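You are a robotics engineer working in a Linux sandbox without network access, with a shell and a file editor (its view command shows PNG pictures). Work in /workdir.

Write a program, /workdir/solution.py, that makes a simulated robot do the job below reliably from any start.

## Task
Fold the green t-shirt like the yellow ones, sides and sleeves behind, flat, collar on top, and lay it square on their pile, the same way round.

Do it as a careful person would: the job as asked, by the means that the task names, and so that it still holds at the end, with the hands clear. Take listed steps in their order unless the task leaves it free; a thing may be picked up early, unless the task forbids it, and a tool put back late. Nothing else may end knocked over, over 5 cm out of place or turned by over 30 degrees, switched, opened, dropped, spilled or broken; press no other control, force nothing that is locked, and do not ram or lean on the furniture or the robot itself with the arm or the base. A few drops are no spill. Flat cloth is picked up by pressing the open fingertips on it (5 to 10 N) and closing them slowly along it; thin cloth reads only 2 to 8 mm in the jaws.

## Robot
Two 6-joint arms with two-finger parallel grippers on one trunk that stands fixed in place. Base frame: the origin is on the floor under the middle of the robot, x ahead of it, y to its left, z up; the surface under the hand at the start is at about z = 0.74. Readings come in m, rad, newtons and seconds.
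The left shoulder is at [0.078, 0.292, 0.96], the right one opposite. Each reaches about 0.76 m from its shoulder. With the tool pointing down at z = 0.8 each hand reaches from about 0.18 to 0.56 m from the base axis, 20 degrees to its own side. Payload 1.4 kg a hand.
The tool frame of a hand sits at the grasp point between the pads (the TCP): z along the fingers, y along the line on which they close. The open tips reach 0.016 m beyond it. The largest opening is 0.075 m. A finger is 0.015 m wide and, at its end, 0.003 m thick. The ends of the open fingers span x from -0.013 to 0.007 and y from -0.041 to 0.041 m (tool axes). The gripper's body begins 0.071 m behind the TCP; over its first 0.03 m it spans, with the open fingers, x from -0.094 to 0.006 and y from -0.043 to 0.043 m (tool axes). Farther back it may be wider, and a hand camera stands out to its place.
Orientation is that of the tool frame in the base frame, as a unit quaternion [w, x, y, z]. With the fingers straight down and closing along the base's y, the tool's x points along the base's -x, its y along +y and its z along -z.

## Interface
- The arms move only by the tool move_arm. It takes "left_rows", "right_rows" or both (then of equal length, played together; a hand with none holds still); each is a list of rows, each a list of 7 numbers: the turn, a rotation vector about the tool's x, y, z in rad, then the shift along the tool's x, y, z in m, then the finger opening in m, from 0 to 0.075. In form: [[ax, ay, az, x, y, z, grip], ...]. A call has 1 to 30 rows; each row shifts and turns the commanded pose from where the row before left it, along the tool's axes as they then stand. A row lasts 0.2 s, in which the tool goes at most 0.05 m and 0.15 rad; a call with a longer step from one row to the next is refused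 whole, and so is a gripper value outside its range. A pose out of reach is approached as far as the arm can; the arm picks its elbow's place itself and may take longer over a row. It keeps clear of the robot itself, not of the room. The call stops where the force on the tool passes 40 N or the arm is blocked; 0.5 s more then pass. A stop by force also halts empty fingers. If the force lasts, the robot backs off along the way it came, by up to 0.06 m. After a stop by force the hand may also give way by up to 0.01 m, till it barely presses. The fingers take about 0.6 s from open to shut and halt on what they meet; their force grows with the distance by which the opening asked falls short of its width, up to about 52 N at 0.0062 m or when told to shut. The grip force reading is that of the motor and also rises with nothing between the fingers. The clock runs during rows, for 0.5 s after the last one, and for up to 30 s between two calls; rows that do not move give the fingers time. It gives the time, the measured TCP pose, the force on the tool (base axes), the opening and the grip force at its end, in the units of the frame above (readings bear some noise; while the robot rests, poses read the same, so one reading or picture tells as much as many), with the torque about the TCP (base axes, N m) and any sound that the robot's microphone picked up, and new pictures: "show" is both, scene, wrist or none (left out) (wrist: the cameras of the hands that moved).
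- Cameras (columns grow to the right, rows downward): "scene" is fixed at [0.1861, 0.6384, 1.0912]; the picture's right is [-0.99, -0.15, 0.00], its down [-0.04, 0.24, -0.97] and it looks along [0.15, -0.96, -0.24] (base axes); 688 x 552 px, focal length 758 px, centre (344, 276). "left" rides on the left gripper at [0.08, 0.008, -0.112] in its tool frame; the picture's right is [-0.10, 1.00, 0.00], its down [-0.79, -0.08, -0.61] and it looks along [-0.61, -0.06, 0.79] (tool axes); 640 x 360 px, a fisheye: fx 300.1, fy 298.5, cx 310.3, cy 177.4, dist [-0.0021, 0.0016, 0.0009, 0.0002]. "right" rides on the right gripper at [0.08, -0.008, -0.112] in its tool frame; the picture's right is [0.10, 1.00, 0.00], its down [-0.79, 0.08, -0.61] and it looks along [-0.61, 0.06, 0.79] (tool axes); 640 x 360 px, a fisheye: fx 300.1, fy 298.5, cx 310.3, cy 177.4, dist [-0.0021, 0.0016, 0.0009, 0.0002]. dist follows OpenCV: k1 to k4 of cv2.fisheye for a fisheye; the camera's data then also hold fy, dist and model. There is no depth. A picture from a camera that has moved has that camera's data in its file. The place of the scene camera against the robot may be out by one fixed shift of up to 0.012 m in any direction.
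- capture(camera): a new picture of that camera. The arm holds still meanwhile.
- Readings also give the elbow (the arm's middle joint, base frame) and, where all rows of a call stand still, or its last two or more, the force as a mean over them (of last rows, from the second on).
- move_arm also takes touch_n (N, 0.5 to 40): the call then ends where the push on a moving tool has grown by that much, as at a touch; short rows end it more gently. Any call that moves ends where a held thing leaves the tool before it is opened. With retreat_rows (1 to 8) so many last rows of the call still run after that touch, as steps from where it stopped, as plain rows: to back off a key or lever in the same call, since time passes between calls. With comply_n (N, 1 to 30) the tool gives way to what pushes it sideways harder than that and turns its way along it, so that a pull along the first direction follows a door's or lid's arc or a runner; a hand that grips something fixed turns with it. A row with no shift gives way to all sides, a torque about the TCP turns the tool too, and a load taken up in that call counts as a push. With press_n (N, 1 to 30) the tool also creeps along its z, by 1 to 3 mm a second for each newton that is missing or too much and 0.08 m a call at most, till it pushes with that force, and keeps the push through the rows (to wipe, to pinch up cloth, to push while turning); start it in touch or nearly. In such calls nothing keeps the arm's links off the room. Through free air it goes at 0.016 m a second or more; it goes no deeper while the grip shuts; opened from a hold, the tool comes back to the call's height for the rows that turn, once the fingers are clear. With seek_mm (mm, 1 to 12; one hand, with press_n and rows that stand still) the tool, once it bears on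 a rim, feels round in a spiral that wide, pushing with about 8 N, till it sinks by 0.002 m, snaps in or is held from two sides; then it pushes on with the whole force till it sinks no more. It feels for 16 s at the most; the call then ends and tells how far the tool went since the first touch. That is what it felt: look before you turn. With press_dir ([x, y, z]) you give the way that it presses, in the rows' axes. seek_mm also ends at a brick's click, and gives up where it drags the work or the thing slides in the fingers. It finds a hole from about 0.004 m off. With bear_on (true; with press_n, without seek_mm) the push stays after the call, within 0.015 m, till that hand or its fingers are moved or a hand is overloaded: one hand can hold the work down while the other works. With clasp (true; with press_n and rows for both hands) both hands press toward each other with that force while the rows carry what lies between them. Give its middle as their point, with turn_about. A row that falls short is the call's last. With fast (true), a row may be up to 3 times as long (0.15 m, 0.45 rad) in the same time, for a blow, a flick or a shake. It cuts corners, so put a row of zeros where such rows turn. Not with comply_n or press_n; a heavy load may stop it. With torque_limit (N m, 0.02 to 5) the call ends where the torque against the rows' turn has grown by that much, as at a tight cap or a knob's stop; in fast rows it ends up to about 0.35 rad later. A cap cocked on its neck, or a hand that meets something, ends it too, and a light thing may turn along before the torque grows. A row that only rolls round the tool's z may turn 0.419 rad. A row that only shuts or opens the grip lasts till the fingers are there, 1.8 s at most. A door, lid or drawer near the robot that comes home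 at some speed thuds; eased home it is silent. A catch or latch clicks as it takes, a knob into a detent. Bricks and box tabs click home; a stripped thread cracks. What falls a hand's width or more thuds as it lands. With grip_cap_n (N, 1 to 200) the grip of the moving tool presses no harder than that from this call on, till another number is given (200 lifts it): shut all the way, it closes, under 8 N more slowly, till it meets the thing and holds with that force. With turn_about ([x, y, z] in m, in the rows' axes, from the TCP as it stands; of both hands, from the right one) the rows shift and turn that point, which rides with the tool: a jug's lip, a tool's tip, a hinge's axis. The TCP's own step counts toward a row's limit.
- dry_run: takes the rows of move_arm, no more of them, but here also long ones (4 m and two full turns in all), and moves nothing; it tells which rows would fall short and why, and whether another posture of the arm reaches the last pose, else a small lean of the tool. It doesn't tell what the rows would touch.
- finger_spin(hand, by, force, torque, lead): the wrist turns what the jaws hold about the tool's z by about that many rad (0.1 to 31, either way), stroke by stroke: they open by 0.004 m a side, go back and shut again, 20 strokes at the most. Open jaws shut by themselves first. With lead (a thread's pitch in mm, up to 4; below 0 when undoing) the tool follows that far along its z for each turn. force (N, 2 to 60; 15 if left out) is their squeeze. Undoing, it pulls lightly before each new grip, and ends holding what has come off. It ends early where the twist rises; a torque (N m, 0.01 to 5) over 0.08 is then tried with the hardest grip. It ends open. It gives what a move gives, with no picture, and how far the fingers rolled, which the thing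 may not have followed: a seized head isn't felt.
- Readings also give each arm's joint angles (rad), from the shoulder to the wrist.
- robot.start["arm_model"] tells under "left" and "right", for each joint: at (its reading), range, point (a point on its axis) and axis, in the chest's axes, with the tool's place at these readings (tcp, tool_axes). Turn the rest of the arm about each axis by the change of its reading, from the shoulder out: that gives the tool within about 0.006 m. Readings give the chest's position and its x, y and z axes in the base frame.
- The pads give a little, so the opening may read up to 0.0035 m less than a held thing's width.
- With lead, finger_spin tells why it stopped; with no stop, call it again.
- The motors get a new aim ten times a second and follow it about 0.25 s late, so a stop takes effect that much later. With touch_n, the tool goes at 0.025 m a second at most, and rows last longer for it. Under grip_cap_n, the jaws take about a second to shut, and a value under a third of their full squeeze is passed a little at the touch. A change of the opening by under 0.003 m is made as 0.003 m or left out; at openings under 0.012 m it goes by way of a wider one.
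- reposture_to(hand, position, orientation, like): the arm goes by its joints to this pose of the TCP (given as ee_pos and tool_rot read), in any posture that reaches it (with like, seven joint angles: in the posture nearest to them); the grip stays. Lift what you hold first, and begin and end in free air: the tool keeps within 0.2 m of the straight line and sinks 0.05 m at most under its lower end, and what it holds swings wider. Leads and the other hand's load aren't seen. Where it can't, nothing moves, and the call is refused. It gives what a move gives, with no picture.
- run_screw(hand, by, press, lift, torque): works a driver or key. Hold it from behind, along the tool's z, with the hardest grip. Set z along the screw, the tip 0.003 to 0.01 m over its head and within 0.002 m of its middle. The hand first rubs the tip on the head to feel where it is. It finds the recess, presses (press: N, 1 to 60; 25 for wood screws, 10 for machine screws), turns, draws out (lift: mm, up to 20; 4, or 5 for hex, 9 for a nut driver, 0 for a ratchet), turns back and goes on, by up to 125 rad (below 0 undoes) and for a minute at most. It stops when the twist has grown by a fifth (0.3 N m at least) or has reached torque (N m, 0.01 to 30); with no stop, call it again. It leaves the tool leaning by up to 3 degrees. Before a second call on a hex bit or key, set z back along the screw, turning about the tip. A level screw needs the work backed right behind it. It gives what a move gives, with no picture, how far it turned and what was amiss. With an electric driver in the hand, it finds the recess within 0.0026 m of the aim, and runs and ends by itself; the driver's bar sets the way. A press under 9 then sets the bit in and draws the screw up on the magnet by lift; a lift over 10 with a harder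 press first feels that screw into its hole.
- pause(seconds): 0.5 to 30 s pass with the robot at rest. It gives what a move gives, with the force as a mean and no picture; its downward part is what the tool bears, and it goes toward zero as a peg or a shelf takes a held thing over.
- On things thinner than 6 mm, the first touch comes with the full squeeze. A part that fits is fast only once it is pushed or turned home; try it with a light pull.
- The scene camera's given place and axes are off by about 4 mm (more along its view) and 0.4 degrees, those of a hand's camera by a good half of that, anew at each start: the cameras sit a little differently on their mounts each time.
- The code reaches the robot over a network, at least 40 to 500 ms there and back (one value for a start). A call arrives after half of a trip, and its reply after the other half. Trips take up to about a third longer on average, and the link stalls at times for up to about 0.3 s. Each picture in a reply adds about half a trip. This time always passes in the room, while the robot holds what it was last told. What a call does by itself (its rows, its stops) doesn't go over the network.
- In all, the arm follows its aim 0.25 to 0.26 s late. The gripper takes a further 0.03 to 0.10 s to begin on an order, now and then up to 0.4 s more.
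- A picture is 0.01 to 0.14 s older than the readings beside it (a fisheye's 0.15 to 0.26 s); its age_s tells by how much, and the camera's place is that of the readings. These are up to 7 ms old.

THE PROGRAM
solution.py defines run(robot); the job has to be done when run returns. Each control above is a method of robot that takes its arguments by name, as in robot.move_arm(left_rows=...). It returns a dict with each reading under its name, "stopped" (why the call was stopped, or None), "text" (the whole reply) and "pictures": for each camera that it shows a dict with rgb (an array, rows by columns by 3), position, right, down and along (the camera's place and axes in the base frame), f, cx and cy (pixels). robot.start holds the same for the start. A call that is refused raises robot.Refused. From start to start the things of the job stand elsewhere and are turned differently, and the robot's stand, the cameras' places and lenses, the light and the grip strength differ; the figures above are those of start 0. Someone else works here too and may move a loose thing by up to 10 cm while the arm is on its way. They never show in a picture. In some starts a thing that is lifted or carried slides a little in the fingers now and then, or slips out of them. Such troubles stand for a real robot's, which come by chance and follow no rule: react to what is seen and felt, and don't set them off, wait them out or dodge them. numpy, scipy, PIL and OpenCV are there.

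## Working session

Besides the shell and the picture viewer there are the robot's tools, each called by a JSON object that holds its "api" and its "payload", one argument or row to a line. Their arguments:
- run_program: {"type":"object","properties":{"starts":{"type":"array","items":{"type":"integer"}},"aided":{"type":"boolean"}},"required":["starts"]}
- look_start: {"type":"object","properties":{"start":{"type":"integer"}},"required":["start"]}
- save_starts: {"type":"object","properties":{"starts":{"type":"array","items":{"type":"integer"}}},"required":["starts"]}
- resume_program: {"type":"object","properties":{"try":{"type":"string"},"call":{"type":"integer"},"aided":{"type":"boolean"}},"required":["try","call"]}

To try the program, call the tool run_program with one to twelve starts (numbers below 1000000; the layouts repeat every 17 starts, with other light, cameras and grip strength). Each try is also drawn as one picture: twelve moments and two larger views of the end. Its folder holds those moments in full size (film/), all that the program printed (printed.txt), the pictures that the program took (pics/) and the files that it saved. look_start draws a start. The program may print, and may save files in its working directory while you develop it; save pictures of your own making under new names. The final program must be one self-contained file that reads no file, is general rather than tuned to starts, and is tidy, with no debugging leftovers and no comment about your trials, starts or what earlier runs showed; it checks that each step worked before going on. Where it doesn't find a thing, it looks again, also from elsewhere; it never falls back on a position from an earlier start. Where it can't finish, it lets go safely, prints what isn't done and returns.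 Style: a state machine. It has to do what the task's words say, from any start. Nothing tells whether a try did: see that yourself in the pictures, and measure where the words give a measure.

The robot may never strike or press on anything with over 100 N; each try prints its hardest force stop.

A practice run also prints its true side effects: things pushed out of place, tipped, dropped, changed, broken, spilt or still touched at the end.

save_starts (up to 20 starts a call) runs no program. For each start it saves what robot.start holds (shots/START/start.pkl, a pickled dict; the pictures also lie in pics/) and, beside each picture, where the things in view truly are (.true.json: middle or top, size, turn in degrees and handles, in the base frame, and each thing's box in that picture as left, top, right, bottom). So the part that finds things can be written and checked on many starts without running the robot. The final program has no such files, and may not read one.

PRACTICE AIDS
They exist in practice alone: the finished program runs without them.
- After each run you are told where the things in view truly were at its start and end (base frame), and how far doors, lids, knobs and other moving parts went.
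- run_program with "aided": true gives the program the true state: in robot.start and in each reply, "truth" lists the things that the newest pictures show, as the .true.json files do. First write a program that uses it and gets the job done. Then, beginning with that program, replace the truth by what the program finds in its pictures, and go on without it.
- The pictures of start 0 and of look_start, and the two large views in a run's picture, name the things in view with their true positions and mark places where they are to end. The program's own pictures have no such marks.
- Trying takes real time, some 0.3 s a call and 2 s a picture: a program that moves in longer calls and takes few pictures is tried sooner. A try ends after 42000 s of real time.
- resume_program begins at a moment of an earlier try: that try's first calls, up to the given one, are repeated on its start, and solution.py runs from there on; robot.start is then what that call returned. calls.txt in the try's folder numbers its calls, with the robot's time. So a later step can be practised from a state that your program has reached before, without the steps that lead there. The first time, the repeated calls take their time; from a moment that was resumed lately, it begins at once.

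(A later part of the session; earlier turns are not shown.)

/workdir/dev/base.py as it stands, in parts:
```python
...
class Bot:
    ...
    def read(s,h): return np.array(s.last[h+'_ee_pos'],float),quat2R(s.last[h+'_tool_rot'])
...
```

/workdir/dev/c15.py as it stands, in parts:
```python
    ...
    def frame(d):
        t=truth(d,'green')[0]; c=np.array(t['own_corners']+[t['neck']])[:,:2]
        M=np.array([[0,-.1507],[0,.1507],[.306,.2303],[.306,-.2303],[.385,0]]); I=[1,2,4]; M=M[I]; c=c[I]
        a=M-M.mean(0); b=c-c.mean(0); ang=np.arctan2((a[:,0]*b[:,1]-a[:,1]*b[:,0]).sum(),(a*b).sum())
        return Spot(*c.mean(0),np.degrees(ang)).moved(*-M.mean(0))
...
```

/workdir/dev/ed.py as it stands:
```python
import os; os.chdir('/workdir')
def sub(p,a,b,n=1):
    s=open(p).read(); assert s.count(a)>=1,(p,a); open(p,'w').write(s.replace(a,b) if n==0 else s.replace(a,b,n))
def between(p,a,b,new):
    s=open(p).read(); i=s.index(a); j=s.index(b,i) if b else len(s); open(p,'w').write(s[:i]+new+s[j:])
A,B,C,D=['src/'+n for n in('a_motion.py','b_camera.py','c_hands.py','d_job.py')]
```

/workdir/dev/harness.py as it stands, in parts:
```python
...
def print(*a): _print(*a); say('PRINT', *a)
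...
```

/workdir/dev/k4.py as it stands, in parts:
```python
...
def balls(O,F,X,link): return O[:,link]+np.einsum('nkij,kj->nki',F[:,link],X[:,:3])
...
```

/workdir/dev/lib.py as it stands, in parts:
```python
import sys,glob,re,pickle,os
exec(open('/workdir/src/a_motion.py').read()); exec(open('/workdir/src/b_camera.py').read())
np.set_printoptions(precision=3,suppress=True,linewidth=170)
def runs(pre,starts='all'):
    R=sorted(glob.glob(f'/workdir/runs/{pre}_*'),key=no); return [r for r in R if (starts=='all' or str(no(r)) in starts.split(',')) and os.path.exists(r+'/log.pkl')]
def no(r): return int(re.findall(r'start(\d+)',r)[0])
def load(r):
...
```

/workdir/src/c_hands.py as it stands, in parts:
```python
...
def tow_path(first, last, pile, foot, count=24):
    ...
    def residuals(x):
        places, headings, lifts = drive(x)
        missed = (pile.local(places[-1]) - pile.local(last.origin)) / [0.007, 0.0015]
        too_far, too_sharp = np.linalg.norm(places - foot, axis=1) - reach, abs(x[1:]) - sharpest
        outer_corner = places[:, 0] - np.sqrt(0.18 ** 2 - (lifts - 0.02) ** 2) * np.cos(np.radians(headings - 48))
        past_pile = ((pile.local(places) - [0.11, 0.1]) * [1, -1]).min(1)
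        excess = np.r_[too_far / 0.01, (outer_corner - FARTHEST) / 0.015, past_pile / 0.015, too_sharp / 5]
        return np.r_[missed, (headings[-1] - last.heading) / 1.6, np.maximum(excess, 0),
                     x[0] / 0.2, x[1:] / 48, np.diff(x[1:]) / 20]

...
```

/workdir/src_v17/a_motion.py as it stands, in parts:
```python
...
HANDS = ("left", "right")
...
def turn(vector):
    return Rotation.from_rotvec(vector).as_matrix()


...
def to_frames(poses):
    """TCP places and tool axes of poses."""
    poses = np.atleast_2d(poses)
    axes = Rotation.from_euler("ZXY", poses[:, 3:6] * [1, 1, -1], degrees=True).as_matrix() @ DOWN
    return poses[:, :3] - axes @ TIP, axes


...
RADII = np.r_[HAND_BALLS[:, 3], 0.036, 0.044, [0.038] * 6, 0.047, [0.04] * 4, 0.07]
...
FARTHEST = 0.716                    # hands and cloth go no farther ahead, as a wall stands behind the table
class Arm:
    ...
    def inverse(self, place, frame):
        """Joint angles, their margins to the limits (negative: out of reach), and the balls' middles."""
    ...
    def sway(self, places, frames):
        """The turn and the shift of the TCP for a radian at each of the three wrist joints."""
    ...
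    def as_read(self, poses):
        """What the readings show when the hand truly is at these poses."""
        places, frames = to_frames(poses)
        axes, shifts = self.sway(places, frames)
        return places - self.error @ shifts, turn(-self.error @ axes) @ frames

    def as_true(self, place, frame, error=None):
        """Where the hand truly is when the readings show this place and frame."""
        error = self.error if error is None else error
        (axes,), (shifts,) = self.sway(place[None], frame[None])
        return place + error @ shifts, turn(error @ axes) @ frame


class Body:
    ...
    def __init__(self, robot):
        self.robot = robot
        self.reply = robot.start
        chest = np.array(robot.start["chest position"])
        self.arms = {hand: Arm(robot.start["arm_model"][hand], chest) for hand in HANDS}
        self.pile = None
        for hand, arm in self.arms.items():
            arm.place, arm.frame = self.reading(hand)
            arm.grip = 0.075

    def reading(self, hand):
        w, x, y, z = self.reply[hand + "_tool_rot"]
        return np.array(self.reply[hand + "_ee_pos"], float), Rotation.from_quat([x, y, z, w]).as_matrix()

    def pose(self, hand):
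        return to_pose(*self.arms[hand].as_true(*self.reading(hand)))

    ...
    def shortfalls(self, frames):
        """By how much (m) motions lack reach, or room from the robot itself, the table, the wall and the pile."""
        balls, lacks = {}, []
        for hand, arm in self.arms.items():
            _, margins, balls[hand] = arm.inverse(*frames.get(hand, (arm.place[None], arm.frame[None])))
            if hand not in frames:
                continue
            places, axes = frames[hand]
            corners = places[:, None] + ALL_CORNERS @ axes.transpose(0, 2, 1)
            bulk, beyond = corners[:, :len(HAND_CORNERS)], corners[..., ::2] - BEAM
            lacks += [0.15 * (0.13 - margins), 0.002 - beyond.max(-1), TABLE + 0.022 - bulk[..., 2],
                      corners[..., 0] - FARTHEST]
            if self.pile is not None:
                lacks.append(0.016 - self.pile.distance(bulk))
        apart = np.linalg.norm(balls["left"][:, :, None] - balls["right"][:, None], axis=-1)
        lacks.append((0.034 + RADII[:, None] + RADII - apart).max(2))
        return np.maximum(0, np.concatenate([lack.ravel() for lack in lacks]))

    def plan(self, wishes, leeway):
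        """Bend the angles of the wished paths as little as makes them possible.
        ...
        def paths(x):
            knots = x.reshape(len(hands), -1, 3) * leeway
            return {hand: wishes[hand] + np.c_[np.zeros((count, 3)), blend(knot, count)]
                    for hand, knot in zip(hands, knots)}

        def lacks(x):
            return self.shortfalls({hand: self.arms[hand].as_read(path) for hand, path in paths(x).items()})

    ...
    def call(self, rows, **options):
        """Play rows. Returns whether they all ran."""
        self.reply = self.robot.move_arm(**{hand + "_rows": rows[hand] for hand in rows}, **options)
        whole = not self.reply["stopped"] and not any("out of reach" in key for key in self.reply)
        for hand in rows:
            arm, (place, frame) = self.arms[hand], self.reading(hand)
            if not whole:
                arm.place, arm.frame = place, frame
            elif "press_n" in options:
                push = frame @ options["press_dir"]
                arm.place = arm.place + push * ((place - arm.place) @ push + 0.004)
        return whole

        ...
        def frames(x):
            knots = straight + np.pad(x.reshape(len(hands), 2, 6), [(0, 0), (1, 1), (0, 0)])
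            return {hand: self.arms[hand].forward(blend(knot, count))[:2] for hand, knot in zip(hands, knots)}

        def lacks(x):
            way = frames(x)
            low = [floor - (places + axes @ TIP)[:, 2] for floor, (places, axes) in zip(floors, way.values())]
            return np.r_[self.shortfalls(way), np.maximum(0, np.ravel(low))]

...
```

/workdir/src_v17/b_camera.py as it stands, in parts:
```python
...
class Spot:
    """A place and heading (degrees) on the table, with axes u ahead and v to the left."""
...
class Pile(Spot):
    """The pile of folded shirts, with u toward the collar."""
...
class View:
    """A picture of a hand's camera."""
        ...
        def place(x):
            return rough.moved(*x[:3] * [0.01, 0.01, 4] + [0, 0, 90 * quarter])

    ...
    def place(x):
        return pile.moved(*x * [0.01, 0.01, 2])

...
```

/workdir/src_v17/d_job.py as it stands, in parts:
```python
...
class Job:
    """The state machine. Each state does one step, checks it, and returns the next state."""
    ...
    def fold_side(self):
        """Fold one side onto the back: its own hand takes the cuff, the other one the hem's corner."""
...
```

```bash
cd /workdir/dev; export OMP_NUM_THREADS=1; export I='[3,7,8,9,10,11,14,16]'; python c38.py '(outer_corner - FARTHEST) / 0.015=>(outer_corner - .703) / 0.007' '(headings[-1] - last.heading) / 1.6=>2*np.arcsinh((headings[-1] - last.heading) / 3)' '/ [0.007, 0.0015]=>/ [0.005, 0.0015]'; echo;  python c38.py '(outer_corner - FARTHEST) / 0.015=>(outer_corner - .703) / 0.007' '(headings[-1] - last.heading) / 1.6=>3*np.arcsinh((headings[-1] - last.heading) / 5)' '/ [0.007, 0.0015]=>/ [0.005, 0.0015]';  echo;  python c38.py '(outer_corner - FARTHEST) / 0.015=>(outer_corner - .70) / 0.007' '(headings[-1] - last.heading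) / 1.6=>(headings[-1] - last.heading+1.5) / 3' '/ [0.007, 0.0015]=>/ [0.005, 0.0015]'
```

```text
3 [ 74 -49 -46 -40 -34 -26 -24 -15] reach 0.579 x 0.625 corner 0.696 0.12 tail 0.606 end [-0.002  0.   ] 0.8
7 [ 59 -56 -61 -63 -58 -35  -9  -3] reach 0.537 x 0.529 corner 0.569 0.11 tail 0.471 end [-0.001 -0.   ] 0.1
8 [ 81 -42 -45 -46 -42 -31 -20 -14] reach 0.589 x 0.614 corner 0.687 0.06 tail 0.565 end [-0.001  0.   ] 0.7
9 [ 53 -56 -62 -63 -57 -41 -22 -12] reach 0.535 x 0.527 corner 0.566 0.14 tail 0.48 end [-0.001 -0.   ] 0.1
10 [ 73 -41 -44 -44 -46 -43 -35 -18] reach 0.612 x 0.631 corner 0.688 0.12 tail 0.594 end [-0.003  0.   ] 1.4
11 [ 89 -52 -49 -35 -26 -31 -35 -20] reach 0.562 x 0.611 corner 0.705 0.05 tail 0.582 end [-0.003 -0.   ] 1.4
14 [ 77 -52 -51 -36 -24 -28 -37 -20] reach 0.569 x 0.629 corner 0.706 0.09 tail 0.615 end [-0.003 -0.   ] 17.3
16 [ 81 -51 -50 -38 -24 -21 -33 -18] reach 0.564 x 0.624 corner 0.706 0.11 tail 0.615 end [-0.003  0.   ] 1.7

3 [ 74 -49 -47 -41 -34 -26 -23 -15] reach 0.579 x 0.624 corner 0.695 0.12 tail 0.605 end [-0.002  0.   ] 1.0
7 [ 59 -56 -61 -63 -58 -35  -9  -3] reach 0.537 x 0.529 corner 0.568 0.11 tail 0.471 end [-0.001 -0.   ] 0.2
8 [ 81 -42 -45 -46 -42 -31 -20 -14] reach 0.588 x 0.613 corner 0.686 0.06 tail 0.564 end [-0.001  0.   ] 0.9
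9 [ 53 -56 -62 -63 -57 -41 -22 -12] reach 0.535 x 0.527 corner 0.566 0.14 tail 0.48 end [-0.001 -0.   ] 0.1
10 [ 73 -41 -44 -44 -46 -43 -35 -18] reach 0.612 x 0.631 corner 0.688 0.12 tail 0.594 end [-0.003  0.   ] 1.6
11 [ 89 -52 -49 -35 -27 -31 -35 -19] reach 0.562 x 0.611 corner 0.705 0.05 tail 0.582 end [-0.003 -0.   ] 1.6
14 [ 81 -53 -53 -35 -17 -23 -43 -29] reach 0.577 x 0.634 corner 0.709 0.14 tail 0.63 end [-0.008 -0.   ] 4.9
16 [ 80 -51 -50 -38 -24 -21 -33 -18] reach 0.564 x 0.624 corner 0.706 0.11 tail 0.615 end [-0.002  0.   ] 1.8

3 [ 74 -49 -47 -41 -34 -26 -23 -14] reach 0.578 x 0.623 corner 0.694 0.12 tail 0.604 end [-0.001  0.   ] 1.3
7 [ 59 -56 -61 -63 -58 -34  -9  -5] reach 0.537 x 0.529 corner 0.569 0.11 tail 0.471 end [-0.001  0.   ] -0.7
8 [ 80 -43 -46 -47 -42 -31 -20 -14] reach 0.588 x 0.612 corner 0.685 0.06 tail 0.563 end [-0.001  0.   ] 1.1
9 [ 53 -56 -62 -63 -57 -40 -24 -13] reach 0.535 x 0.528 corner 0.568 0.14 tail 0.482 end [-0.001  0.   ] -0.7
10 [ 72 -41 -44 -44 -47 -43 -34 -17] reach 0.612 x 0.629 corner 0.685 0.1 tail 0.592 end [-0.002  0.   ] 2.8
11 [ 88 -52 -50 -36 -27 -31 -35 -19] reach 0.561 x 0.608 corner 0.702 0.05 tail 0.578 end [-0.003 -0.   ] 2.9
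14 [ 80 -53 -53 -36 -18 -23 -42 -28] reach 0.572 x 0.631 corner 0.705 0.11 tail 0.625 end [-0.007 -0.   ] 7.9
16 [ 80 -52 -51 -37 -24 -21 -32 -17] reach 0.561 x 0.621 corner 0.702 0.11 tail 0.612 end [-0.003  0.   ] 2.9
```

```bash
cd /workdir; python - <<'E'
exec(open('dev/ed.py').read())
sub(C,"/ [0.007, 0.0015]","/ [0.005, 0.0015]")
sub(C,"""        excess = np.r_[too_far / 0.01, (outer_corner - FARTHEST) / 0.015, past_pile / 0.015, too_sharp / 5]
        return np.r_[missed, (headings[-1] - last.heading) / 1.6, np.maximum(excess, 0),""","""        excess = np.r_[too_far / 0.01, (outer_corner + 0.016 - FARTHEST) / 0.007, past_pile / 0.015, too_sharp / 5]
        return np.r_[missed, (headings[-1] + 2.5 - last.heading) / 3.3, np.maximum(excess, 0),""")
E
cd dev; export OMP_NUM_THREADS=1; python c38.py; cat c40.py; for r in 021 022 023; do python c40.py $r; done
```

```text
0 [ 69 -46 -53 -54 -52 -34 -15 -13] reach 0.562 x 0.571 corner 0.625 0.1 tail 0.518 end [-0.  0.] 0.4
1 [ 79 -50 -52 -52 -45 -25  -8 -11] reach 0.557 x 0.57 corner 0.635 0.02 tail 0.507 end [0. 0.] -0.4
2 [ 75 -52 -54 -53 -43 -24 -12 -13] reach 0.552 x 0.563 corner 0.629 0.05 tail 0.508 end [-0.001  0.   ] -0.1
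3 [ 74 -49 -47 -41 -34 -26 -23 -15] reach 0.579 x 0.624 corner 0.695 0.12 tail 0.605 end [-0.002  0.   ] 1.1
4 [ 70 -51 -56 -58 -55 -36  -5  -6] reach 0.55 x 0.552 corner 0.602 0.05 tail 0.484 end [-0.  0.] -0.4
5 [ 71 -52 -53 -53 -48 -21  -5  -9] reach 0.553 x 0.563 corner 0.624 0.08 tail 0.509 end [-0.  0.] -0.4
6 [ 81 -48 -51 -50 -43 -29 -17 -13] reach 0.563 x 0.58 corner 0.65 0.03 tail 0.523 end [-0.001  0.   ] 0.5
7 [ 59 -56 -61 -63 -58 -33 -10  -7] reach 0.537 x 0.529 corner 0.569 0.11 tail 0.471 end [-0.002  0.   ] -1.4
8 [ 81 -42 -45 -46 -42 -31 -20 -14] reach 0.588 x 0.613 corner 0.686 0.06 tail 0.564 end [-0.001  0.   ] 0.8
9 [ 53 -56 -62 -63 -57 -39 -24 -13] reach 0.535 x 0.528 corner 0.568 0.14 tail 0.483 end [-0.001  0.   ] -1.1
10 [ 72 -41 -44 -44 -47 -43 -34 -17] reach 0.612 x 0.629 corner 0.685 0.1 tail 0.592 end [-0.002  0.   ] 2.7
11 [ 88 -52 -50 -36 -27 -31 -35 -19] reach 0.561 x 0.608 corner 0.702 0.05 tail 0.578 end [-0.003 -0.   ] 2.9
12 [ 79 -29 -53 -58 -56 -41   1  -1] reach 0.592 x 0.592 corner 0.645 0.02 tail 0.519 end [0. 0.] -0.3
13 [ 72 -51 -52 -47 -38 -24 -18 -14] reach 0.557 x 0.581 corner 0.652 0.09 tail 0.551 end [-0.001  0.   ] 0.6
14 [ 80 -53 -53 -36 -18 -24 -42 -27] reach 0.572 x 0.63 corner 0.705 0.11 tail 0.625 end [-0.007 -0.   ] 8.5
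15 [ 67 -54 -59 -60 -55 -24   2   0] reach 0.541 x 0.54 corner 0.588 0.09 tail 0.472 end [-0.002  0.   ] -0.6
16 [ 80 -52 -51 -37 -24 -21 -32 -17] reach 0.561 x 0.621 corner 0.702 0.11 tail 0.612 end [-0.003  0.   ] 2.8
from lib import *
for r in sum([runs(p) for p in sys.argv[1:]],[]):
    L,b=load(r); out=[]
    for t in ('fold_side1.carry','fold_side2.carry'):
        d=[d for d in L if d['tag']==t][0]; b.reply=d; B={}; Q={}
        for h in HANDS:
            p,f=b.reading(h); q,_,bl=b.arms[h].inverse(p[None],f[None]); B[h]=bl[0]; Q[h]=abs(q[0]-np.array(d[h+'_joint angles'])[Arm.USED]).max()
        D=np.linalg.norm(B['left'][:,None]-B['right'],axis=-1)-RADII[:,None]-RADII; i,j=np.unravel_index(D.argmin(),D.shape)
        out.append(f"{D.min()*1000:3.0f} l{i:2d} r{j:2d} dq{max(Q.values()):.2f} L{(b.pose('left')*[1e3,1e3,1e3,1,1,1]).round().astype(int)} R{(b.pose('right')*[1e3,1e3,1e3,1,1,1]).round().astype(int)} {'STOP' if d['stopped'] else ''}")
    print(no(r),' | '.join(out))
9190  37 l 5 r12 dq0.00 L[275 -14 755  -8 -11   1] R[527  17 759  35  -6  19]  |  35 l26 r21 dq0.00 L[520  -6 758 -35   2  15] R[268  42 753  -9   7  -5] 
9206  38 l12 r12 dq0.00 L[ 273   23  754 -157   18   18] R[521  76 757  39  -4  24]  |  26 l26 r13 dq0.00 L[520  52 758 -27   4   9] R[263  74 755 170 -14  21] 
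9215  20 l12 r12 dq0.00 L[ 276  -65  753 -163   19   15] R[523  16 761  37  -7  20]  |  33 l12 r12 dq0.01 L[525 -14 761 -24  11  19] R[260   5 753 165  -6  14] 
9237  26 l12 r12 dq0.01 L[ 267  -24  752 -163   15   23] R[524  12 758  23  -9  20]  |  34 l12 r12 dq0.01 L[520 -14 760 -28   5  15] R[269  34 751 168 -22  14] 
9255  30 l21 r18 dq0.00 L[270 -29 756 -10  -9   1] R[524  25 759  34  -1  17]  |  39 l12 r12 dq0.00 L[513   1 760 -35   7  16] R[273  33 753 163 -14  16] 
9277  35 l21 r18 dq0.00 L[270 -42 756   9 -11  -1] R[525  13 759  34  -5  18]  |  32 l12 r12 dq0.00 L[521 -16 760 -30   7  17] R[267  22 752 159 -18  20] 
9290  34 l12 r12 dq0.01 L[ 271  -29  754 -165   16    7] R[522  17 756  27 -10  21]  |  41 l12 r12 dq0.00 L[516  -7 758 -27  10  21] R[273  29 754 166 -17  10] 
9303  35 l 5 r12 dq0.00 L[266 -32 754  -1 -19  -4] R[514  13 757  31  -9  22]  |  42 l12 r12 dq0.00 L[502  -4 757 -32   5  15] R[259  28 752 160 -16  12] 
9330  31 l21 r26 dq0.00 L[264 -22 754  -4  -3  -4] R[523   9 759  21   3  12]  |  30 l26 r21 dq0.01 L[513 -16 763 -13  -5  12] R[255  40 754  -5   7  -7] 
9343  38 l12 r12 dq0.00 L[ 282  -11  753 -165   15    6] R[531  28 758  26 -12  24]  |  28 l26 r21 dq0.01 L[535   7 760 -25   1  16] R[276  51 755   5   9   1] 
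9365  34 l 5 r12 dq0.00 L[260 -34 753  -1  -7  -5] R[510   9 758  29  -4  17]  |  34 l26 r21 dq0.00 L[503  -7 758 -27  -2  11] R[251  35 755  -3   5  -2] 
9380  35 l12 r12 dq0.00 L[ 276  -30  751 -164   18   10] R[522  11 757  27  -9  18]  |  31 l12 r12 dq0.00 L[520 -12 758 -29   9  18] R[265  36 752 160 -15  22] 
10210  41 l 5 r12 dq0.00 L[274 -18 753 -12  -9   2] R[533  19 760  30  -4  20]  |  29 l26 r21 dq0.01 L[528  -2 758 -24  -3  15] R[274  51 754   6   9  -1] 
10227  23 l21 r18 dq0.01 L[285 -36 753 -10  -6   4] R[537  29 760  30  -2  21]  |  31 l12 r 6 dq0.01 L[518   6 757 -29   2  15] R[271  38 755  11  11  -1] 
10244  27 l21 r18 dq0.00 L[290 -47 753 -10  -9   7] R[540  22 762  31  -5  22]  |  34 l12 r 6 dq0.00 L[528  -6 761 -26   1  18] R[278  30 756  10   8   0] 
10261  39 l 5 r12 dq0.00 L[285 -24 754  -5 -15   4] R[542  22 759  32  -5  21]  |  38 l12 r12 dq0.00 L[528   3 758 -29   6  18] R[277  40 750 165 -16  12] 
10278  37 l21 r18 dq0.01 L[283 -26 754 -15  -9   6] R[539  18 758  31  -6  21]  |  30 l12 r 6 dq0.00 L[523  -5 758 -32  -1  17] R[280  40 754   1   9  -1] 
10296  35 l21 r18 dq0.00 L[272 -42 754 -11 -14   0] R[530  15 757  28  -7  22]  |  39 l12 r12 dq0.00 L[519 -15 757 -30   9  17] R[272  23 752 163 -18   9] 
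10313  39 l 5 r12 dq0.00 L[267 -29 755   8 -10  -3] R[522  12 759  30  -8  21]  |  13 l12 r12 dq0.00 L[515 -16 758 -30   7  15] R[268  55 751 162 -17  13] 
10333  27 l21 r26 dq0.00 L[261 -20 751  -6  -2  -4] R[531   8 756  23   1  14]  |  24 l26 r21 dq0.00 L[514 -12 758 -35   3  13] R[260  45 754  -5   8  -7] 
10350  26 l21 r26 dq0.00 L[259 -25 748  -4  -4  -4] R[531   9 766  22   1  13]  |  33 l26 r21 dq0.00 L[513 -11 759 -39   8  12] R[258  33 753 -10   8  -7] 
10369  31 l12 r12 dq0.00 L[ 270  -31  753 -164   18   12] R[527   8 758  28  -8  16]  |  38 l26 r13 dq0.00 L[529 -20 761 -36  11  19] R[269  38 753 -11  12  -5] 
10373  37 l 5 r12 dq0.00 L[273 -32 754   4 -18  -5] R[525  15 761  35  -7  21]  |  40 l12 r12 dq0.01 L[514   0 759 -33   6  17] R[271  33 752 162 -20  11] 
10395  36 l12 r12 dq0.00 L[ 269  -29  754 -164   16   11] R[520  10 756  27  -9  20]  |  36 l12 r12 dq0.01 L[521 -16 759 -27  10  20] R[268  28 751 166 -17  13] 
10418  30 l21 r26 dq0.00 L[254 -15 756  -4  -6  -4] R[542  11 789  24  -6  17] STOP |  40 l26 r21 dq0.00 L[517   0 759 -34   5  12] R[257  36 754 -14   8  -7] 
10435  36 l 5 r12 dq0.01 L[263 -21 755  -4  -8  -4] R[517  11 758  32  -2  13]  |  20 l26 r21 dq0.00 L[511 -19 761 -34   3  12] R[255  32 753 -11   5  -6] 
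10452  34 l21 r26 dq0.00 L[263 -24 754  -3  -4  -4] R[521   9 761  22   5  13]  |  37 l12 r 6 dq0.01 L[512 -16 761 -36   3  13] R[262  35 752 -13   9  -7] 
10469  17 l21 r26 dq0.01 L[257 -42 747  -3  -3  -4] R[526   9 765  23   3  14]  |  34 l12 r 5 dq0.00 L[502 -18 761 -17   0  12] R[252  25 753  -3   6  -6] 
10486  27 l21 r26 dq0.00 L[262 -20 750  -5  -2  -4] R[532   7 759  19   3  13]  |  19 l26 r21 dq0.00 L[510 -10 760 -33   0  13] R[267  63 751  -8   7  -5] 
10500  37 l 5 r12 dq0.01 L[275 -38 753   0 -14  -3] R[526  14 758  34  -8  21]  |  21 l12 r12 dq0.00 L[514 -14 758 -30   9  16] R[267  45 752 162 -18  12] 
10517  34 l21 r18 dq0.01 L[275 -42 754  -9 -12   0] R[528  16 761  28  -4  22]  |  37 l12 r12 dq0.00 L[520 -10 758 -25   8  17] R[272  20 752 163 -18   9] 
10539  28 l12 r12 dq0.00 L[ 267  -33  755 -163   18   13] R[526   8 756  25  -7  17]  |  37 l19 r13 dq0.00 L[521 -20 758 -39  12  18] R[272  34 754  -9  14  -5] 
10549  38 l12 r12 dq0.00 L[ 274   16  754 -155   19   16] R[528  82 757  40  -7  25]  |  36 l26 r21 dq0.00 L[528  60 760 -15  -1  10] R[272  77 755  20  17   0] 
10564  33 l12 r12 dq0.00 L[ 275  -23  752 -166   18    9] R[527  20 759  27  -9  20]  |  21 l12 r12 dq0.01 L[522   5 760 -25   8  18] R[291  64 751 159 -21   9] 
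10586  29 l12 r12 dq0.00 L[ 272  -36  754 -166   15   12] R[522  19 758  27 -10  20]  |  43 l12 r12 dq0.00 L[521  -5 763 -29   7  18] R[266  14 752 159 -17  21] 
10604  40 l12 r12 dq0.00 L[ 269  -22  754 -164   17   12] R[518  10 758  27  -9  17]  |  30 l12 r12 dq0.00 L[517 -16 759 -25   3  19] R[262  32 753 162 -16  23] 
```

```bash
cd /workdir/dev; export OMP_NUM_THREADS=1; cat > c42.py <<'E'
from lib import *
rows=[]
for r in sum([runs(p) for p in sys.argv[1:]],[]):
    L,b=load(r)
    for t in ('fold_side1.carry','fold_side2.carry'):
        d=[d for d in L if d['tag']==t][0]; b.reply=d; res=[]
        for true in (0,1):
            B={}
            for h in HANDS:
                p,f=b.reading(h)
                if true: p,f=b.arms[h].as_true(p,f)
                B[h]=b.arms[h].inverse(p[None],f[None])[2][0]
            D=np.linalg.norm(B['left'][:,None]-B['right'],axis=-1)-RADII[:,None]-RADII; i,j=np.unravel_index(D.argmin(),D.shape)
            res.append((D.min()*1000,i,j,((B['right'][j]-B['left'][i])*1000).round()))
        F={h:np.round(d[h+'_wrist_force']).astype(int) for h in HANDS}
        rows.append((res[1][0],f"{no(r)} L{no(r)%17:2d} {t[9]} read {res[0][0]:3.0f} l{res[0][1]:2d} r{res[0][2]:2d} true {res[1][0]:3.0f} l{res[1][1]:2d} r{res[1][2]:2d} {res[1][3]} Fl {F['left']} Fr {F['right']} z {b.pose('left')[2]*1000:.0f} {b.pose('right')[2]*1000:.0f} foot {b.arms['right'].foot} {b.arms['right'].shoulder[1]:.3f}"))
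for x in sorted(rows)[:36]: print(x[1])
E
python c42.py 021 022 023
```

```text
10313 L11 2 read  13 l12 r12 true -15 l26 r13 [  2. -74. -53.] Fl [-4  3  0] Fr [1 1 0] z 758 751 foot [ 0.06 -0.3 ] 0.960
10469 L14 1 read  17 l21 r26 true  -5 l21 r26 [ -15. -111.   -8.] Fl [-4  4  0] Fr [ 0 -3  2] z 747 765 foot [ 0.06 -0.3 ] 0.960
10333 L14 2 read  24 l26 r21 true   6 l17 r21 [-43. -71. -36.] Fl [-5  3  0] Fr [0 1 2] z 758 754 foot [ 0.06 -0.3 ] 0.960
10486 L14 2 read  19 l26 r21 true   6 l26 r21 [  32. -116.  -29.] Fl [ 0 -1  0] Fr [-1  0  2] z 760 751 foot [ 0.06 -0.3 ] 0.960
10333 L14 1 read  27 l21 r26 true   7 l13 r26 [-57. -77.  58.] Fl [-4  5 -2] Fr [ 2 -1  0] z 751 756 foot [ 0.06 -0.3 ] 0.960
9330 L14 1 read  31 l21 r26 true   9 l13 r26 [-60. -80.  56.] Fl [0 0 2] Fr [-3 -2  0] z 754 759 foot [ 0.06 -0.3 ] 0.960
10486 L14 1 read  27 l21 r26 true  10 l13 r26 [-57. -80.  61.] Fl [-3  3  0] Fr [-4 -4  0] z 750 759 foot [ 0.06 -0.3 ] 0.960
10350 L14 1 read  26 l21 r26 true  11 l13 r26 [-58. -77.  66.] Fl [-2  4 -2] Fr [-5 -6  2] z 748 766 foot [ 0.06 -0.3 ] 0.960
10452 L14 1 read  34 l21 r26 true  11 l13 r26 [-60. -82.  58.] Fl [0 1 0] Fr [0 0 0] z 754 761 foot [ 0.06 -0.3 ] 0.960
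10435 L14 2 read  20 l26 r21 true  12 l26 r13 [ 66. -77. -60.] Fl [-3  3  0] Fr [-1  0  1] z 761 753 foot [ 0.06 -0.3 ] 0.960
9330 L14 2 read  30 l26 r21 true  13 l26 r13 [ 62. -81. -61.] Fl [-4  3  0] Fr [-1  1  1] z 763 754 foot [ 0.06 -0.3 ] 0.960
10586 L12 1 read  29 l12 r12 true  13 l12 r12 [ 32. -41.  -9.] Fl [ 1 -1  0] Fr [-4 -3  1] z 754 758 foot [ 0.06 -0.3 ] 0.960
9303 L 4 1 read  35 l 5 r12 true  14 l 5 r12 [ 56. -14.   2.] Fl [0 1 1] Fr [-1 -1  1] z 754 757 foot [ 0.06 -0.3 ] 0.960
10350 L14 2 read  33 l26 r21 true  15 l17 r21 [-45. -79. -40.] Fl [0 0 1] Fr [0 1 0] z 759 753 foot [ 0.06 -0.3 ] 0.960
10227 L10 1 read  23 l21 r18 true  15 l21 r26 [ -26. -127.   23.] Fl [0 0 2] Fr [-1 -1  0] z 753 760 foot [ 0.06 -0.3 ] 0.960
10369 L16 1 read  31 l12 r12 true  15 l13 r26 [  -0. -107.   57.] Fl [ 0 -2  0] Fr [-3 -2  0] z 753 758 foot [ 0.06 -0.3 ] 0.960
10500 L11 2 read  21 l12 r12 true  15 l26 r13 [  6. -87. -84.] Fl [ 1 -2  1] Fr [0 0 0] z 758 752 foot [ 0.06 -0.3 ] 0.960
9365 L15 2 read  34 l26 r21 true  15 l26 r13 [ 48. -78. -80.] Fl [1 0 0] Fr [0 1 1] z 758 755 foot [ 0.06 -0.3 ] 0.960
10244 L10 1 read  27 l21 r18 true  18 l21 r26 [ -24. -129.   29.] Fl [ 1 -1  1] Fr [ 0 -1  2] z 753 762 foot [ 0.06 -0.3 ] 0.960
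10435 L14 1 read  36 l 5 r12 true  18 l13 r26 [-70. -88.  54.] Fl [-2  1  0] Fr [-3 -3  1] z 755 758 foot [ 0.06 -0.3 ] 0.960
10418 L14 2 read  40 l26 r21 true  19 l26 r13 [ 65. -91. -56.] Fl [-4  2  0] Fr [-1  0  1] z 759 754 foot [ 0.06 -0.3 ] 0.960
10210 L10 2 read  29 l26 r21 true  20 l26 r21 [  22. -134.  -17.] Fl [ 1 -1  0] Fr [-1 -1  1] z 758 754 foot [ 0.06 -0.3 ] 0.960
10418 L14 1 read  30 l21 r26 true  21 l13 r26 [-61. -88.  67.] Fl [1 0 0] Fr [-3 -2  3] z 756 789 foot [ 0.06 -0.3 ] 0.960
9237 L 6 2 read  34 l12 r12 true  21 l26 r13 [   9. -117.  -49.] Fl [-2  2  1] Fr [0 0 2] z 760 751 foot [ 0.06 -0.3 ] 0.960
10500 L11 1 read  37 l 5 r12 true  21 l 5 r12 [64. -6.  5.] Fl [-2  1  1] Fr [-3 -3  0] z 753 758 foot [ 0.06 -0.3 ] 0.960
10469 L14 2 read  34 l12 r 5 true  21 l26 r21 [  24. -136.   -5.] Fl [-5  3  0] Fr [-1  0  1] z 761 753 foot [ 0.06 -0.3 ] 0.960
10539 L16 1 read  28 l12 r12 true  21 l13 r26 [  -4. -105.   71.] Fl [0 0 1] Fr [-3 -2  0] z 755 756 foot [ 0.06 -0.3 ] 0.960
9365 L15 1 read  34 l 5 r12 true  22 l21 r18 [ 70. -54.  60.] Fl [-1  1  1] Fr [-4 -2  0] z 753 758 foot [ 0.06 -0.3 ] 0.960
9237 L 6 1 read  26 l12 r12 true  22 l12 r12 [ 21. -57.  13.] Fl [1 0 1] Fr [-3 -2  1] z 752 758 foot [ 0.06 -0.3 ] 0.960
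9343 L10 2 read  28 l26 r21 true  22 l26 r21 [  20. -136.  -20.] Fl [-2  2  1] Fr [-1  0  2] z 760 755 foot [ 0.06 -0.3 ] 0.960
10564 L 7 2 read  21 l12 r12 true  22 l12 r12 [-32. -54.   1.] Fl [-3  2  2] Fr [0 0 1] z 760 751 foot [ 0.06 -0.3 ] 0.960
10313 L11 1 read  39 l 5 r12 true  22 l 5 r12 [ 64. -15.   5.] Fl [-1  0  1] Fr [-1 -1  1] z 755 759 foot [ 0.06 -0.3 ] 0.960
10452 L14 2 read  37 l12 r 6 true  23 l26 r13 [ 72. -89. -59.] Fl [-4  3  1] Fr [0 0 1] z 761 752 foot [ 0.06 -0.3 ] 0.960
9215 L 1 2 read  33 l12 r12 true  23 l26 r13 [ 21. -91. -89.] Fl [-1  1  0] Fr [1 1 1] z 761 753 foot [ 0.06 -0.3 ] 0.960
9215 L 1 1 read  20 l12 r12 true  23 l12 r12 [ 40. -49.   2.] Fl [ 0 -1  1] Fr [0 0 1] z 753 761 foot [ 0.06 -0.3 ] 0.960
10517 L11 1 read  34 l21 r18 true  24 l 6 r12 [ 62. -23.  10.] Fl [-1  1  1] Fr [-2 -2  1] z 754 761 foot [ 0.06 -0.3 ] 0.960
```

```bash
cd /workdir; grep -n "2.5 - last.heading" src/c_hands.py; grep -n "as_true" src/*.py
python - <<'E'
exec(open('dev/ed.py').read())
sub(A,'''        """Where the hand truly is when the readings show this place and frame."""
        error = self.error if error is None else error
        (axes,), (shifts,) = self.sway(place[None], frame[None])
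        return place + error @ shifts, turn(error @ axes) @ frame
''','''        """Where the hand truly is when the readings show this place and frame, or several of them."""
        error = self.error if error is None else error
        axes, shifts = self.sway(place.reshape(-1, 3), frame.reshape(-1, 3, 3))
        return place + (error @ shifts).reshape(place.shape), turn(error @ axes).reshape(frame.shape) @ frame
''')
sub(A,'''            _, margins, balls[hand] = arm.inverse(*frames.get(hand, (arm.place[None], arm.frame[None])))
            if hand not in frames:
                continue
            places, axes = frames[hand]
''','''            places, axes = frames.get(hand, (arm.place[None], arm.frame[None]))
            _, margins, read[hand] = arm.inverse(places, axes)
            true[hand] = arm.inverse(*arm.as_true(places, axes))[2]
            if hand not in frames:
                continue
''')
sub(A,"        balls, lacks = {}, []\n","        read, true, lacks = {}, {}, []\n")
sub(A,'''        apart = np.linalg.norm(balls["left"][:, :, None] - balls["right"][:, None], axis=-1)
        lacks.append((0.034 + RADII[:, None] + RADII - apart).max(2))
''','''        for balls, room in ((read, 0.034), (true, 0.03)):
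            apart = np.linalg.norm(balls["left"][:, :, None] - balls["right"][:, None], axis=-1)
            lacks.append((room + RADII[:, None] + RADII - apart).max(2))
''')
E
grep -n "STOP" -B2 -A6 runs/023_start10418/say.txt | cut -c1-260; cat dev/fake.py | head -60
```

```text
55:        return np.r_[missed, (headings[-1] + 2.5 - last.heading) / 3.3, np.maximum(excess, 0),
src/a_motion.py:169:    def as_true(self, place, frame, error=None):
src/a_motion.py:194:        return to_pose(*self.arms[hand].as_true(*self.reading(hand)))
src/b_camera.py:139:        place, frame = self.arm.as_true(self.place, self.frame)
src/b_camera.py:155:        place, frame = self.arm.as_true(self.place, self.frame, error)
src/c_hands.py:86:        pose = np.r_[self.pose(hand)[:3], to_pose(*arm.as_true(arm.place, arm.frame))[3:]]
27-21 fold_side1.pinch.still n=1 t=33.6 rt=383 | l [240,-121,744,2,1,-17] d[-8,7,6] F[4,-2,10] w=2.3/45 | r [523,-207,739,-41,1,17] d[7,2,5] F[-3,0,9] w=2.9/59
28-22 fold_side1.carry n=14 t=37.7 rt=583 | l [254,-15,756,-4,-6,-4] d[-4,5,1] F[1,0,0] w=2.3/44 | r [542,11,789,24,-6,17] d[22,-10,32] F[-3,-2,3] w=2.7/59
29:  STOP fold_side1.carry stopped in row 14 (right hand): the arm was blocked (forearm on the other arm); the commanded pose is now the measured one []
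30-23 fold_side1.carry n=2 t=38.8 rt=652 | l [256,-18,756,-4,-7,-4] d[-3,2,1] F[-1,1,-1] w=2.3/44
31:  STOP fold_side1.carry stopped in row 2 (right hand): the force on the tool passed its limit at 40 N (the readings are from after the stop); the commanded pose is now the measured one []
32-24 fold_side1.release.still n=1 t=40.4 rt=722 | l [255,-16,756,-4,-7,-4] d[-1,2,0] F[1,0,0] w=20.4/0
33-25 fold_side1.release n=3 t=41.7 rt=772 | l [261,14,800,-1,-10,-4] d[3,0,-1] F[3,-2,-1] w=20.4/0
34-26 fold_side1 n=8 t=44.1 rt=861 | l [463,328,930,2,0,11] d[3,-2,1] F[-2,1,0] w=20.4/0
35-27 fold_side1.carry n=4 t=45.6 rt=919 | r [490,-6,726,26,-5,8] d[-27,-26,-35] F[-3,-2,0] w=2.7/59
36-28 fold_side1.release.still n=1 t=46.7 rt=963 | r [501,5,735,26,-4,10] d[-17,-16,-24] F[4,3,12] w=19.5/0
37-29 fold_side1.release n=3 t=47.9 rt=1009 | r [482,14,750,27,-4,9] d[-20,-19,-31] F[-3,-4,1] w=19.7/0
"""Kinematics-only stand-in for the robot with drawn pictures of an ideal cloth, to catch errors before a real try."""
import sys,os,pickle,json,time,numpy as np,cv2
sys.path.insert(0,'/workdir')
import solution as S
from scipy.spatial.transform import Rotation as Rot
HANDS=S.HANDS; quat2R=lambda q:Rot.from_quat([*q[1:],q[0]]).as_matrix()
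def shirt_truth(t):
    c=np.array(t['own_corners']+[t['neck']])[:,:2]; M=np.array([[0,-.1507],[0,.1507],[.306,.2303],[.306,-.2303],[.385,0]])
    a=M-M.mean(0); b=c-c.mean(0); ang=np.arctan2((a[:,0]*b[:,1]-a[:,1]*b[:,0]).sum(),(a*b).sum()); return S.Spot(*c.mean(0),np.degrees(ang)).moved(*-M.mean(0))
class Fake:
    class Refused(Exception): pass
    z=.742; print=None
    def __init__(s,k):
        s.far={}
        s.start=pickle.load(open(f'/workdir/shots/{k%17}/start.pkl','rb'))
        T=s.start['truth']=sum([json.load(open(f'/workdir/shots/{k%17}/pics/000_{c}.true.json'))['things'] for c in('right','left','scene')],[]); s.cur=dict(s.start)
        s.green=shirt_truth([t for t in T if 'green' in t['name']][0]).world(S.SHIRT); y=[t for t in T if 'yellow' in t['name'] and t['centre'][2]>.76][0]; s.Q=S.Spot(*y['centre'][:2],y['yaw']+90)
        b=S.Body(s); s.V={h:S.View(b,h,s.start['pictures'][h]) for h in HANDS}; px=np.dstack(np.meshgrid(np.arange(640.),np.arange(360.))).reshape(-1,2); s.rays={h:v.rays(px) for h,v in s.V.items()}
        s.start['pictures']={h:s.draw(h) for h in HANDS}
    def draw(s,h):
        v=s.V[h]; v.place,v.frame=np.array(s.cur[h+'_ee_pos']),quat2R(s.cur[h+'_tool_rot']); im=np.full((360,640,3),(190,185,180),np.uint8)
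        pr=[[-.08,-.03],[-.02,-.03],[-.02,.03],[-.08,.03]]
        for poly,z,c in sorted([(s.green,s.z,(60,110,65)),(s.Q.world(S.FOLDED),.771,(210,170,70)),(s.Q.world(pr),.772,(230,225,220))]+([(s.print.world(pr),s.z+.001,(230,225,220))] if s.print else []),key=lambda a:a[1]):
            m=cv2.fillPoly(np.zeros((2000,2000),np.uint8),[((poly+1)*1000).astype(np.int32)],1); g=((v.ground(s.rays[h],z)[:,:2]+1)*1000).astype(np.float32).reshape(360,640,2)
            im[cv2.remap(m,g[...,0],g[...,1],cv2.INTER_NEAREST)>0]=c
        p,a=v.camera(); return dict(v.picture,rgb=im,position=p,right=a[:,0],down=a[:,1],along=a[:,2])
    def move_arm(s,**kw):
        c=dict(s.cur)
        for h in HANDS:
            rows=kw.get(h+'_rows')
            if not rows: continue
            assert len(rows)<=30; json.dumps(rows)
            p=np.array(c[h+'_ee_pos']); R=quat2R(c[h+'_tool_rot'])
            for r in rows:
                assert np.linalg.norm(r[:3])<=0.15*(3 if kw.get('fast') else 1) and np.linalg.norm(r[3:6])<=0.05*(3 if kw.get('fast') else 1) and 0<=r[6]<=0.075,r
                p=p+R@r[3:6]; R=R@S.turn(r[:3]); x=(p+S.ALL_CORNERS@R.T)[:,0].max(); t=S.tag().split('.')[0][:-1]; s.far[t]=max(s.far.get(t,0),round(x,3))
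            if 'press_n' in kw: p=p+R[:,2]*.004; c[h+'_wrist_force']=[0,0,7.]
            q=Rot.from_matrix(R).as_quat(); c[h+'_ee_pos']=list(p); c[h+'_tool_rot']=[q[3],*q[:3]]; c[h+'_gripper_width']=max(r[6],0.004); c[h+'_grasp_force']=30.*(r[6]<.003); n=len(rows)
        c['time']+=0.2*n+0.8; s.cur=c; c['pictures']={h:s.draw(h) for h in HANDS if kw.get(h+'_rows') and kw.get('show')}; return c
    def capture(s,camera): return {'pictures':{camera:s.draw(camera)},'truth':s.cur['truth'],'stopped':None}
    def pause(s,seconds): return s.cur
if __name__=='__main__':
    exec(open('/workdir/dev/fake_hooks.py').read())
    def bp(s,c,l,f=S.Body.plan):
        r=f(s,c,l); S.say('  COST',S.tag(),round(r[1],1)); return r
    S.Body.plan=bp; S.Spy.save=lambda s:None
    for k in map(int,sys.argv[1:]):
        d=f'/tmp/fake/start{k}'; os.makedirs(d,exist_ok=True); os.chdir(d); S._out=None; t=time.process_time()
        F=Fake(k); S.run(F); T=open('say.txt').read().split('\n'); print(k,k%17,'t=%.0f cpu=%.0f'%(F.cur['time'],time.process_time()-t),{t:float(x) for t,x in F.far.items() if x>.69},[l[:30] for l in T if 'PRINT' in l][:3],' '.join(':'.join(l.split()[1:]) for l in T if 'COST' in l and float(l.split()[-1])>12))
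```

```bash
cd /workdir; python - <<'E'
exec(open('dev/ed.py').read())
sub(A,'''        for hand in rows:
            arm, (place, frame) = self.arms[hand], self.reading(hand)
            if not whole:
                arm.place, arm.frame = place, frame
            elif "press_n" in options:
''','''        for hand, arm in self.arms.items():
            place, frame = self.reading(hand)
            if not whole and (hand in rows or hand in str(self.reply["stopped"])):
                arm.place, arm.frame = place, frame
            elif hand in rows and "press_n" in options:
''')
E
cd dev; cat > c43.py <<'E'
# replay the planning of the side folds and the half fold with the logged wrist errors
import sys,os,time
SRC=os.environ.get('SRC','/workdir/src')
from lib import *
s=open(SRC+'/a_motion.py').read()
for a in sys.argv[3:]:
    o,n=a.split('=>'); assert o in s; s=s.replace(o,n)
exec(s)
for f in ('b_camera','c_hands','d_job'): exec(open(f'{SRC}/{f}.py').read())
class Stop(Exception): pass
def gaps(H,paths):
    out=[]
    for true in (0,1):
        B={h:H.arms[h].inverse(*(to_frames(paths[h]) if true else H.arms[h].as_read(paths[h])))[2] for h in HANDS}
        D=np.linalg.norm(B['left'][:,:,None]-B['right'][:,None],axis=-1)-RADII[:,None]-RADII; n,i,j=np.unravel_index(D.argmin(),D.shape); out.append(f'{D.min()*1000:.0f}@{n}:{i}/{j}')
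    return ' '.join(out)
for r in runs(sys.argv[1],sys.argv[2]):
    L,b=load(r); line=f'{no(r)} L{no(r)%17} err {np.degrees(np.r_[L[-1]["error"]["left"],L[-1]["error"]["right"]]).round(1)}'
    for k in (1,2):
        class R: start=L[0]
        J=Job(R); H=J.hands
        for h in HANDS: H.arms[h].error=L[-1]['error'][h]
        i=[i for i,d in enumerate(L) if d['tag'].startswith(f'fold_side{k}')][0]; d=L[i]; V=[x for x in L[:i] if x['tag'].endswith('views')][-1]
        H.reply=V; J.seen=[View(H,h,V['pictures'][h]) for h in HANDS]; J.shirt=Spot(*d['job']['shirt']); H.pile=Pile(*d['job']['pile']); J.spread=['right','left'][k-1:]
        def bp(choices,lee):
            global line
            for w in choices:
                t=time.process_time(); p,c=H.plan(w,lee); line+=f'\n   {k} cost {c:5.1f} {gaps(H,p)} endL {p["left"][-1,3:].round()} endR {p["right"][-1,3:].round()} {time.process_time()-t:.1f}s'
            raise Stop
        H.best_plan=bp
        try: J.fold_side()
        except Stop: pass
    print(line)
E
export OMP_NUM_THREADS=1; (SRC=/workdir/src_v17 python c43.py 023 10418,10469,10500,10549,10586 > /tmp/o1 &  python c43.py 023 10418,10469,10500,10549,10586 > /tmp/o2; wait); paste /tmp/o1 /tmp/o2 | column -t -s$'\t'
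```

```text
bash: column: command not found
```

```bash
paste /tmp/o1 /tmp/o2 | cut -c1-220
```

```text
10418 L14 err [ 3.   1.7  1.8  5.4  0.4 -0.6]	10418 L14 err [ 3.   1.7  1.8  5.4  0.4 -0.6]
   1 cost   5.8 34@10:5/12 10@10:13/26 endL [-5. -7. -4.] endR [26. -2. 13.] 0.5s	   1 cost   9.5 33@10:5/12 28@9:13/12 endL [  1. -13.  -4.] endR [9. 7. 9.] 1.5s
   1 cost  16.6 33@7:13/12 10@7:13/26 endL [-163.    0.   26.] endR [31. 11. 14.] 0.4s	   1 cost  15.3 33@7:13/12 33@7:13/12 endL [-155.   17.   34.] endR [21. 15. 10.] 1.0s
   2 cost   4.3 34@7:12/13 13@1:12/13 endL [-36.   5.  12.] endR [-12.  10.  -7.] 0.6s	   2 cost   7.2 34@10:12/6 29@0:26/21 endL [-25.  -1.  13.] endR [-19.  17.  -9.] 1.3s
   2 cost   6.9 34@10:12/12 21@5:26/21 endL [-34.   5.  13.] endR [161. -16.  28.] 0.6s	   2 cost   7.8 37@0:12/12 29@0:26/21 endL [-29.   1.  13.] endR [159. -21.  30.] 1.6s
10469 L14 err [ 3.2  1.7  1.1  5.7 -0.3 -1.2]	10469 L14 err [ 3.2  1.7  1.1  5.7 -0.3 -1.2]
   1 cost   4.5 34@10:5/12 -4@7:13/26 endL [-5. -4. -4.] endR [25.  3. 13.] 0.4s	   1 cost   7.1 35@8:13/12 29@8:13/12 endL [  6. -12.  -4.] endR [21. 12. 11.] 1.3s
   1 cost   8.2 33@7:13/12 6@7:13/26 endL [-157.   15.   26.] endR [ 34. -10.  15.] 0.5s	   1 cost   7.0 34@6:13/12 31@7:13/12 endL [-159.   16.   26.] endR [27. -3. 15.] 1.0s
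   2 cost   9.7 33@10:12/5 13@7:12/13 endL [-19.  -1.  12.] endR [-1.  7. -7.] 0.6s	   2 cost  11.3 34@10:12/6 30@1:12/13 endL [-24.   2.  13.] endR [-21.  11.  -4.] 1.1s
   2 cost  25.0 33@7:12/13 20@8:12/13 endL [-30. -24.  12.] endR [161.   1.  34.] 0.5s	   2 cost  18.8 38@7:12/13 30@3:12/13 endL [-36.  -9.  14.] endR [154. -13.  40.] 1.3s
10500 L11 err [ 2.1  2.6 -0.3 -2.2 -0.   2.3]	10500 L11 err [ 2.1  2.6 -0.3 -2.2 -0.   2.3]
   1 cost   3.1 34@7:13/12 18@10:5/12 endL [ -2. -15.  -3.] endR [36. -8. 21.] 0.5s	   1 cost   6.5 34@5:21/26 30@10:5/12 endL [-10.  -5.  -2.] endR [31.  8. 21.] 0.7s
   1 cost   2.3 34@9:12/12 23@9:12/12 endL [-163.   16.   15.] endR [ 29. -10.  23.] 0.7s	   1 cost   2.5 41@9:12/12 30@9:12/12 endL [-161.   17.   16.] endR [30. -9. 22.] 0.9s
   2 cost   8.7 34@10:12/5 17@10:26/13 endL [-23. -14.  13.] endR [22.  6.  4.] 0.6s	   2 cost  11.1 32@10:12/5 30@5:26/13 endL [  6. -15.   6.] endR [-10.   1.  -2.] 0.6s
   2 cost   1.6 34@9:12/12 20@7:26/13 endL [-32.   8.  17.] endR [162. -19.  12.] 0.6s	   2 cost   4.3 34@10:12/12 34@9:26/13 endL [-19. -11.  14.] endR [164. -15.  10.] 1.2s
10549 L9 err [ 1.7 -2.4 -1.6  3.8  1.3 -5.8]	10549 L9 err [ 1.7 -2.4 -1.6  3.8  1.3 -5.8]
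   1 cost  15.5 33@10:2/12 17@6:13/12 endL [ 2.  5. -2.] endR [24. 33. 19.] 0.6s	   1 cost  15.6 34@10:6/12 29@6:13/12 endL [17.  2. -0.] endR [-0. 28.  8.] 1.0s
   1 cost   4.2 34@8:12/12 34@0:21/26 endL [-154.   20.   16.] endR [41. -6. 26.] 0.7s	   1 cost   4.7 34@8:12/12 38@0:21/26 endL [-158.   23.   15.] endR [41. -2. 26.] 1.3s
   2 cost  12.5 34@5:26/21 15@8:12/13 endL [-18.  -2.  11.] endR [23. 18.  0.] 0.3s	   2 cost  13.6 34@5:26/21 29@7:12/13 endL [13. -4. 10.] endR [-7.  9. -5.] 0.4s
   2 cost  20.2 34@9:26/13 27@10:12/12 endL [ -7. -18.   6.] endR [177.  -7.   9.] 0.3s	   2 cost  14.4 34@10:26/13 30@10:12/12 endL [-16.  -4.  10.] endR [173. -16.  11.] 1.1s
10586 L12 err [-0.8  2.3  4.5  2.6  1.2  5.4]	10586 L12 err [-0.8  2.3  4.5  2.6  1.2  5.4]
   1 cost   5.1 34@10:21/18 22@5:21/26 endL [-10.  -7.  -0.] endR [26.  7. 17.] 0.6s	   1 cost   7.1 34@10:5/12 28@5:13/26 endL [-9. -7. -0.] endR [27.  8. 17.] 0.6s
   1 cost   1.3 34@10:12/12 15@9:12/12 endL [-166.   17.   12.] endR [ 28. -11.  20.] 0.7s	   1 cost   2.7 42@4:21/26 29@6:13/26 endL [-165.   19.   13.] endR [ 40. -16.  19.] 1.0s
   2 cost   6.2 33@8:12/13 23@7:12/13 endL [-34.  -1.  17.] endR [14.  8. -3.] 0.5s	   2 cost   7.2 34@8:12/13 30@7:12/13 endL [-37.   1.  18.] endR [-3. 18. -9.] 1.0s
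   2 cost   4.7 34@9:12/12 39@6:12/13 endL [-31.   7.  18.] endR [157. -18.  21.] 0.6s	   2 cost   4.7 34@9:12/12 39@6:12/13 endL [-31.   7.  18.] endR [157. -18.  21.] 0.8s
```

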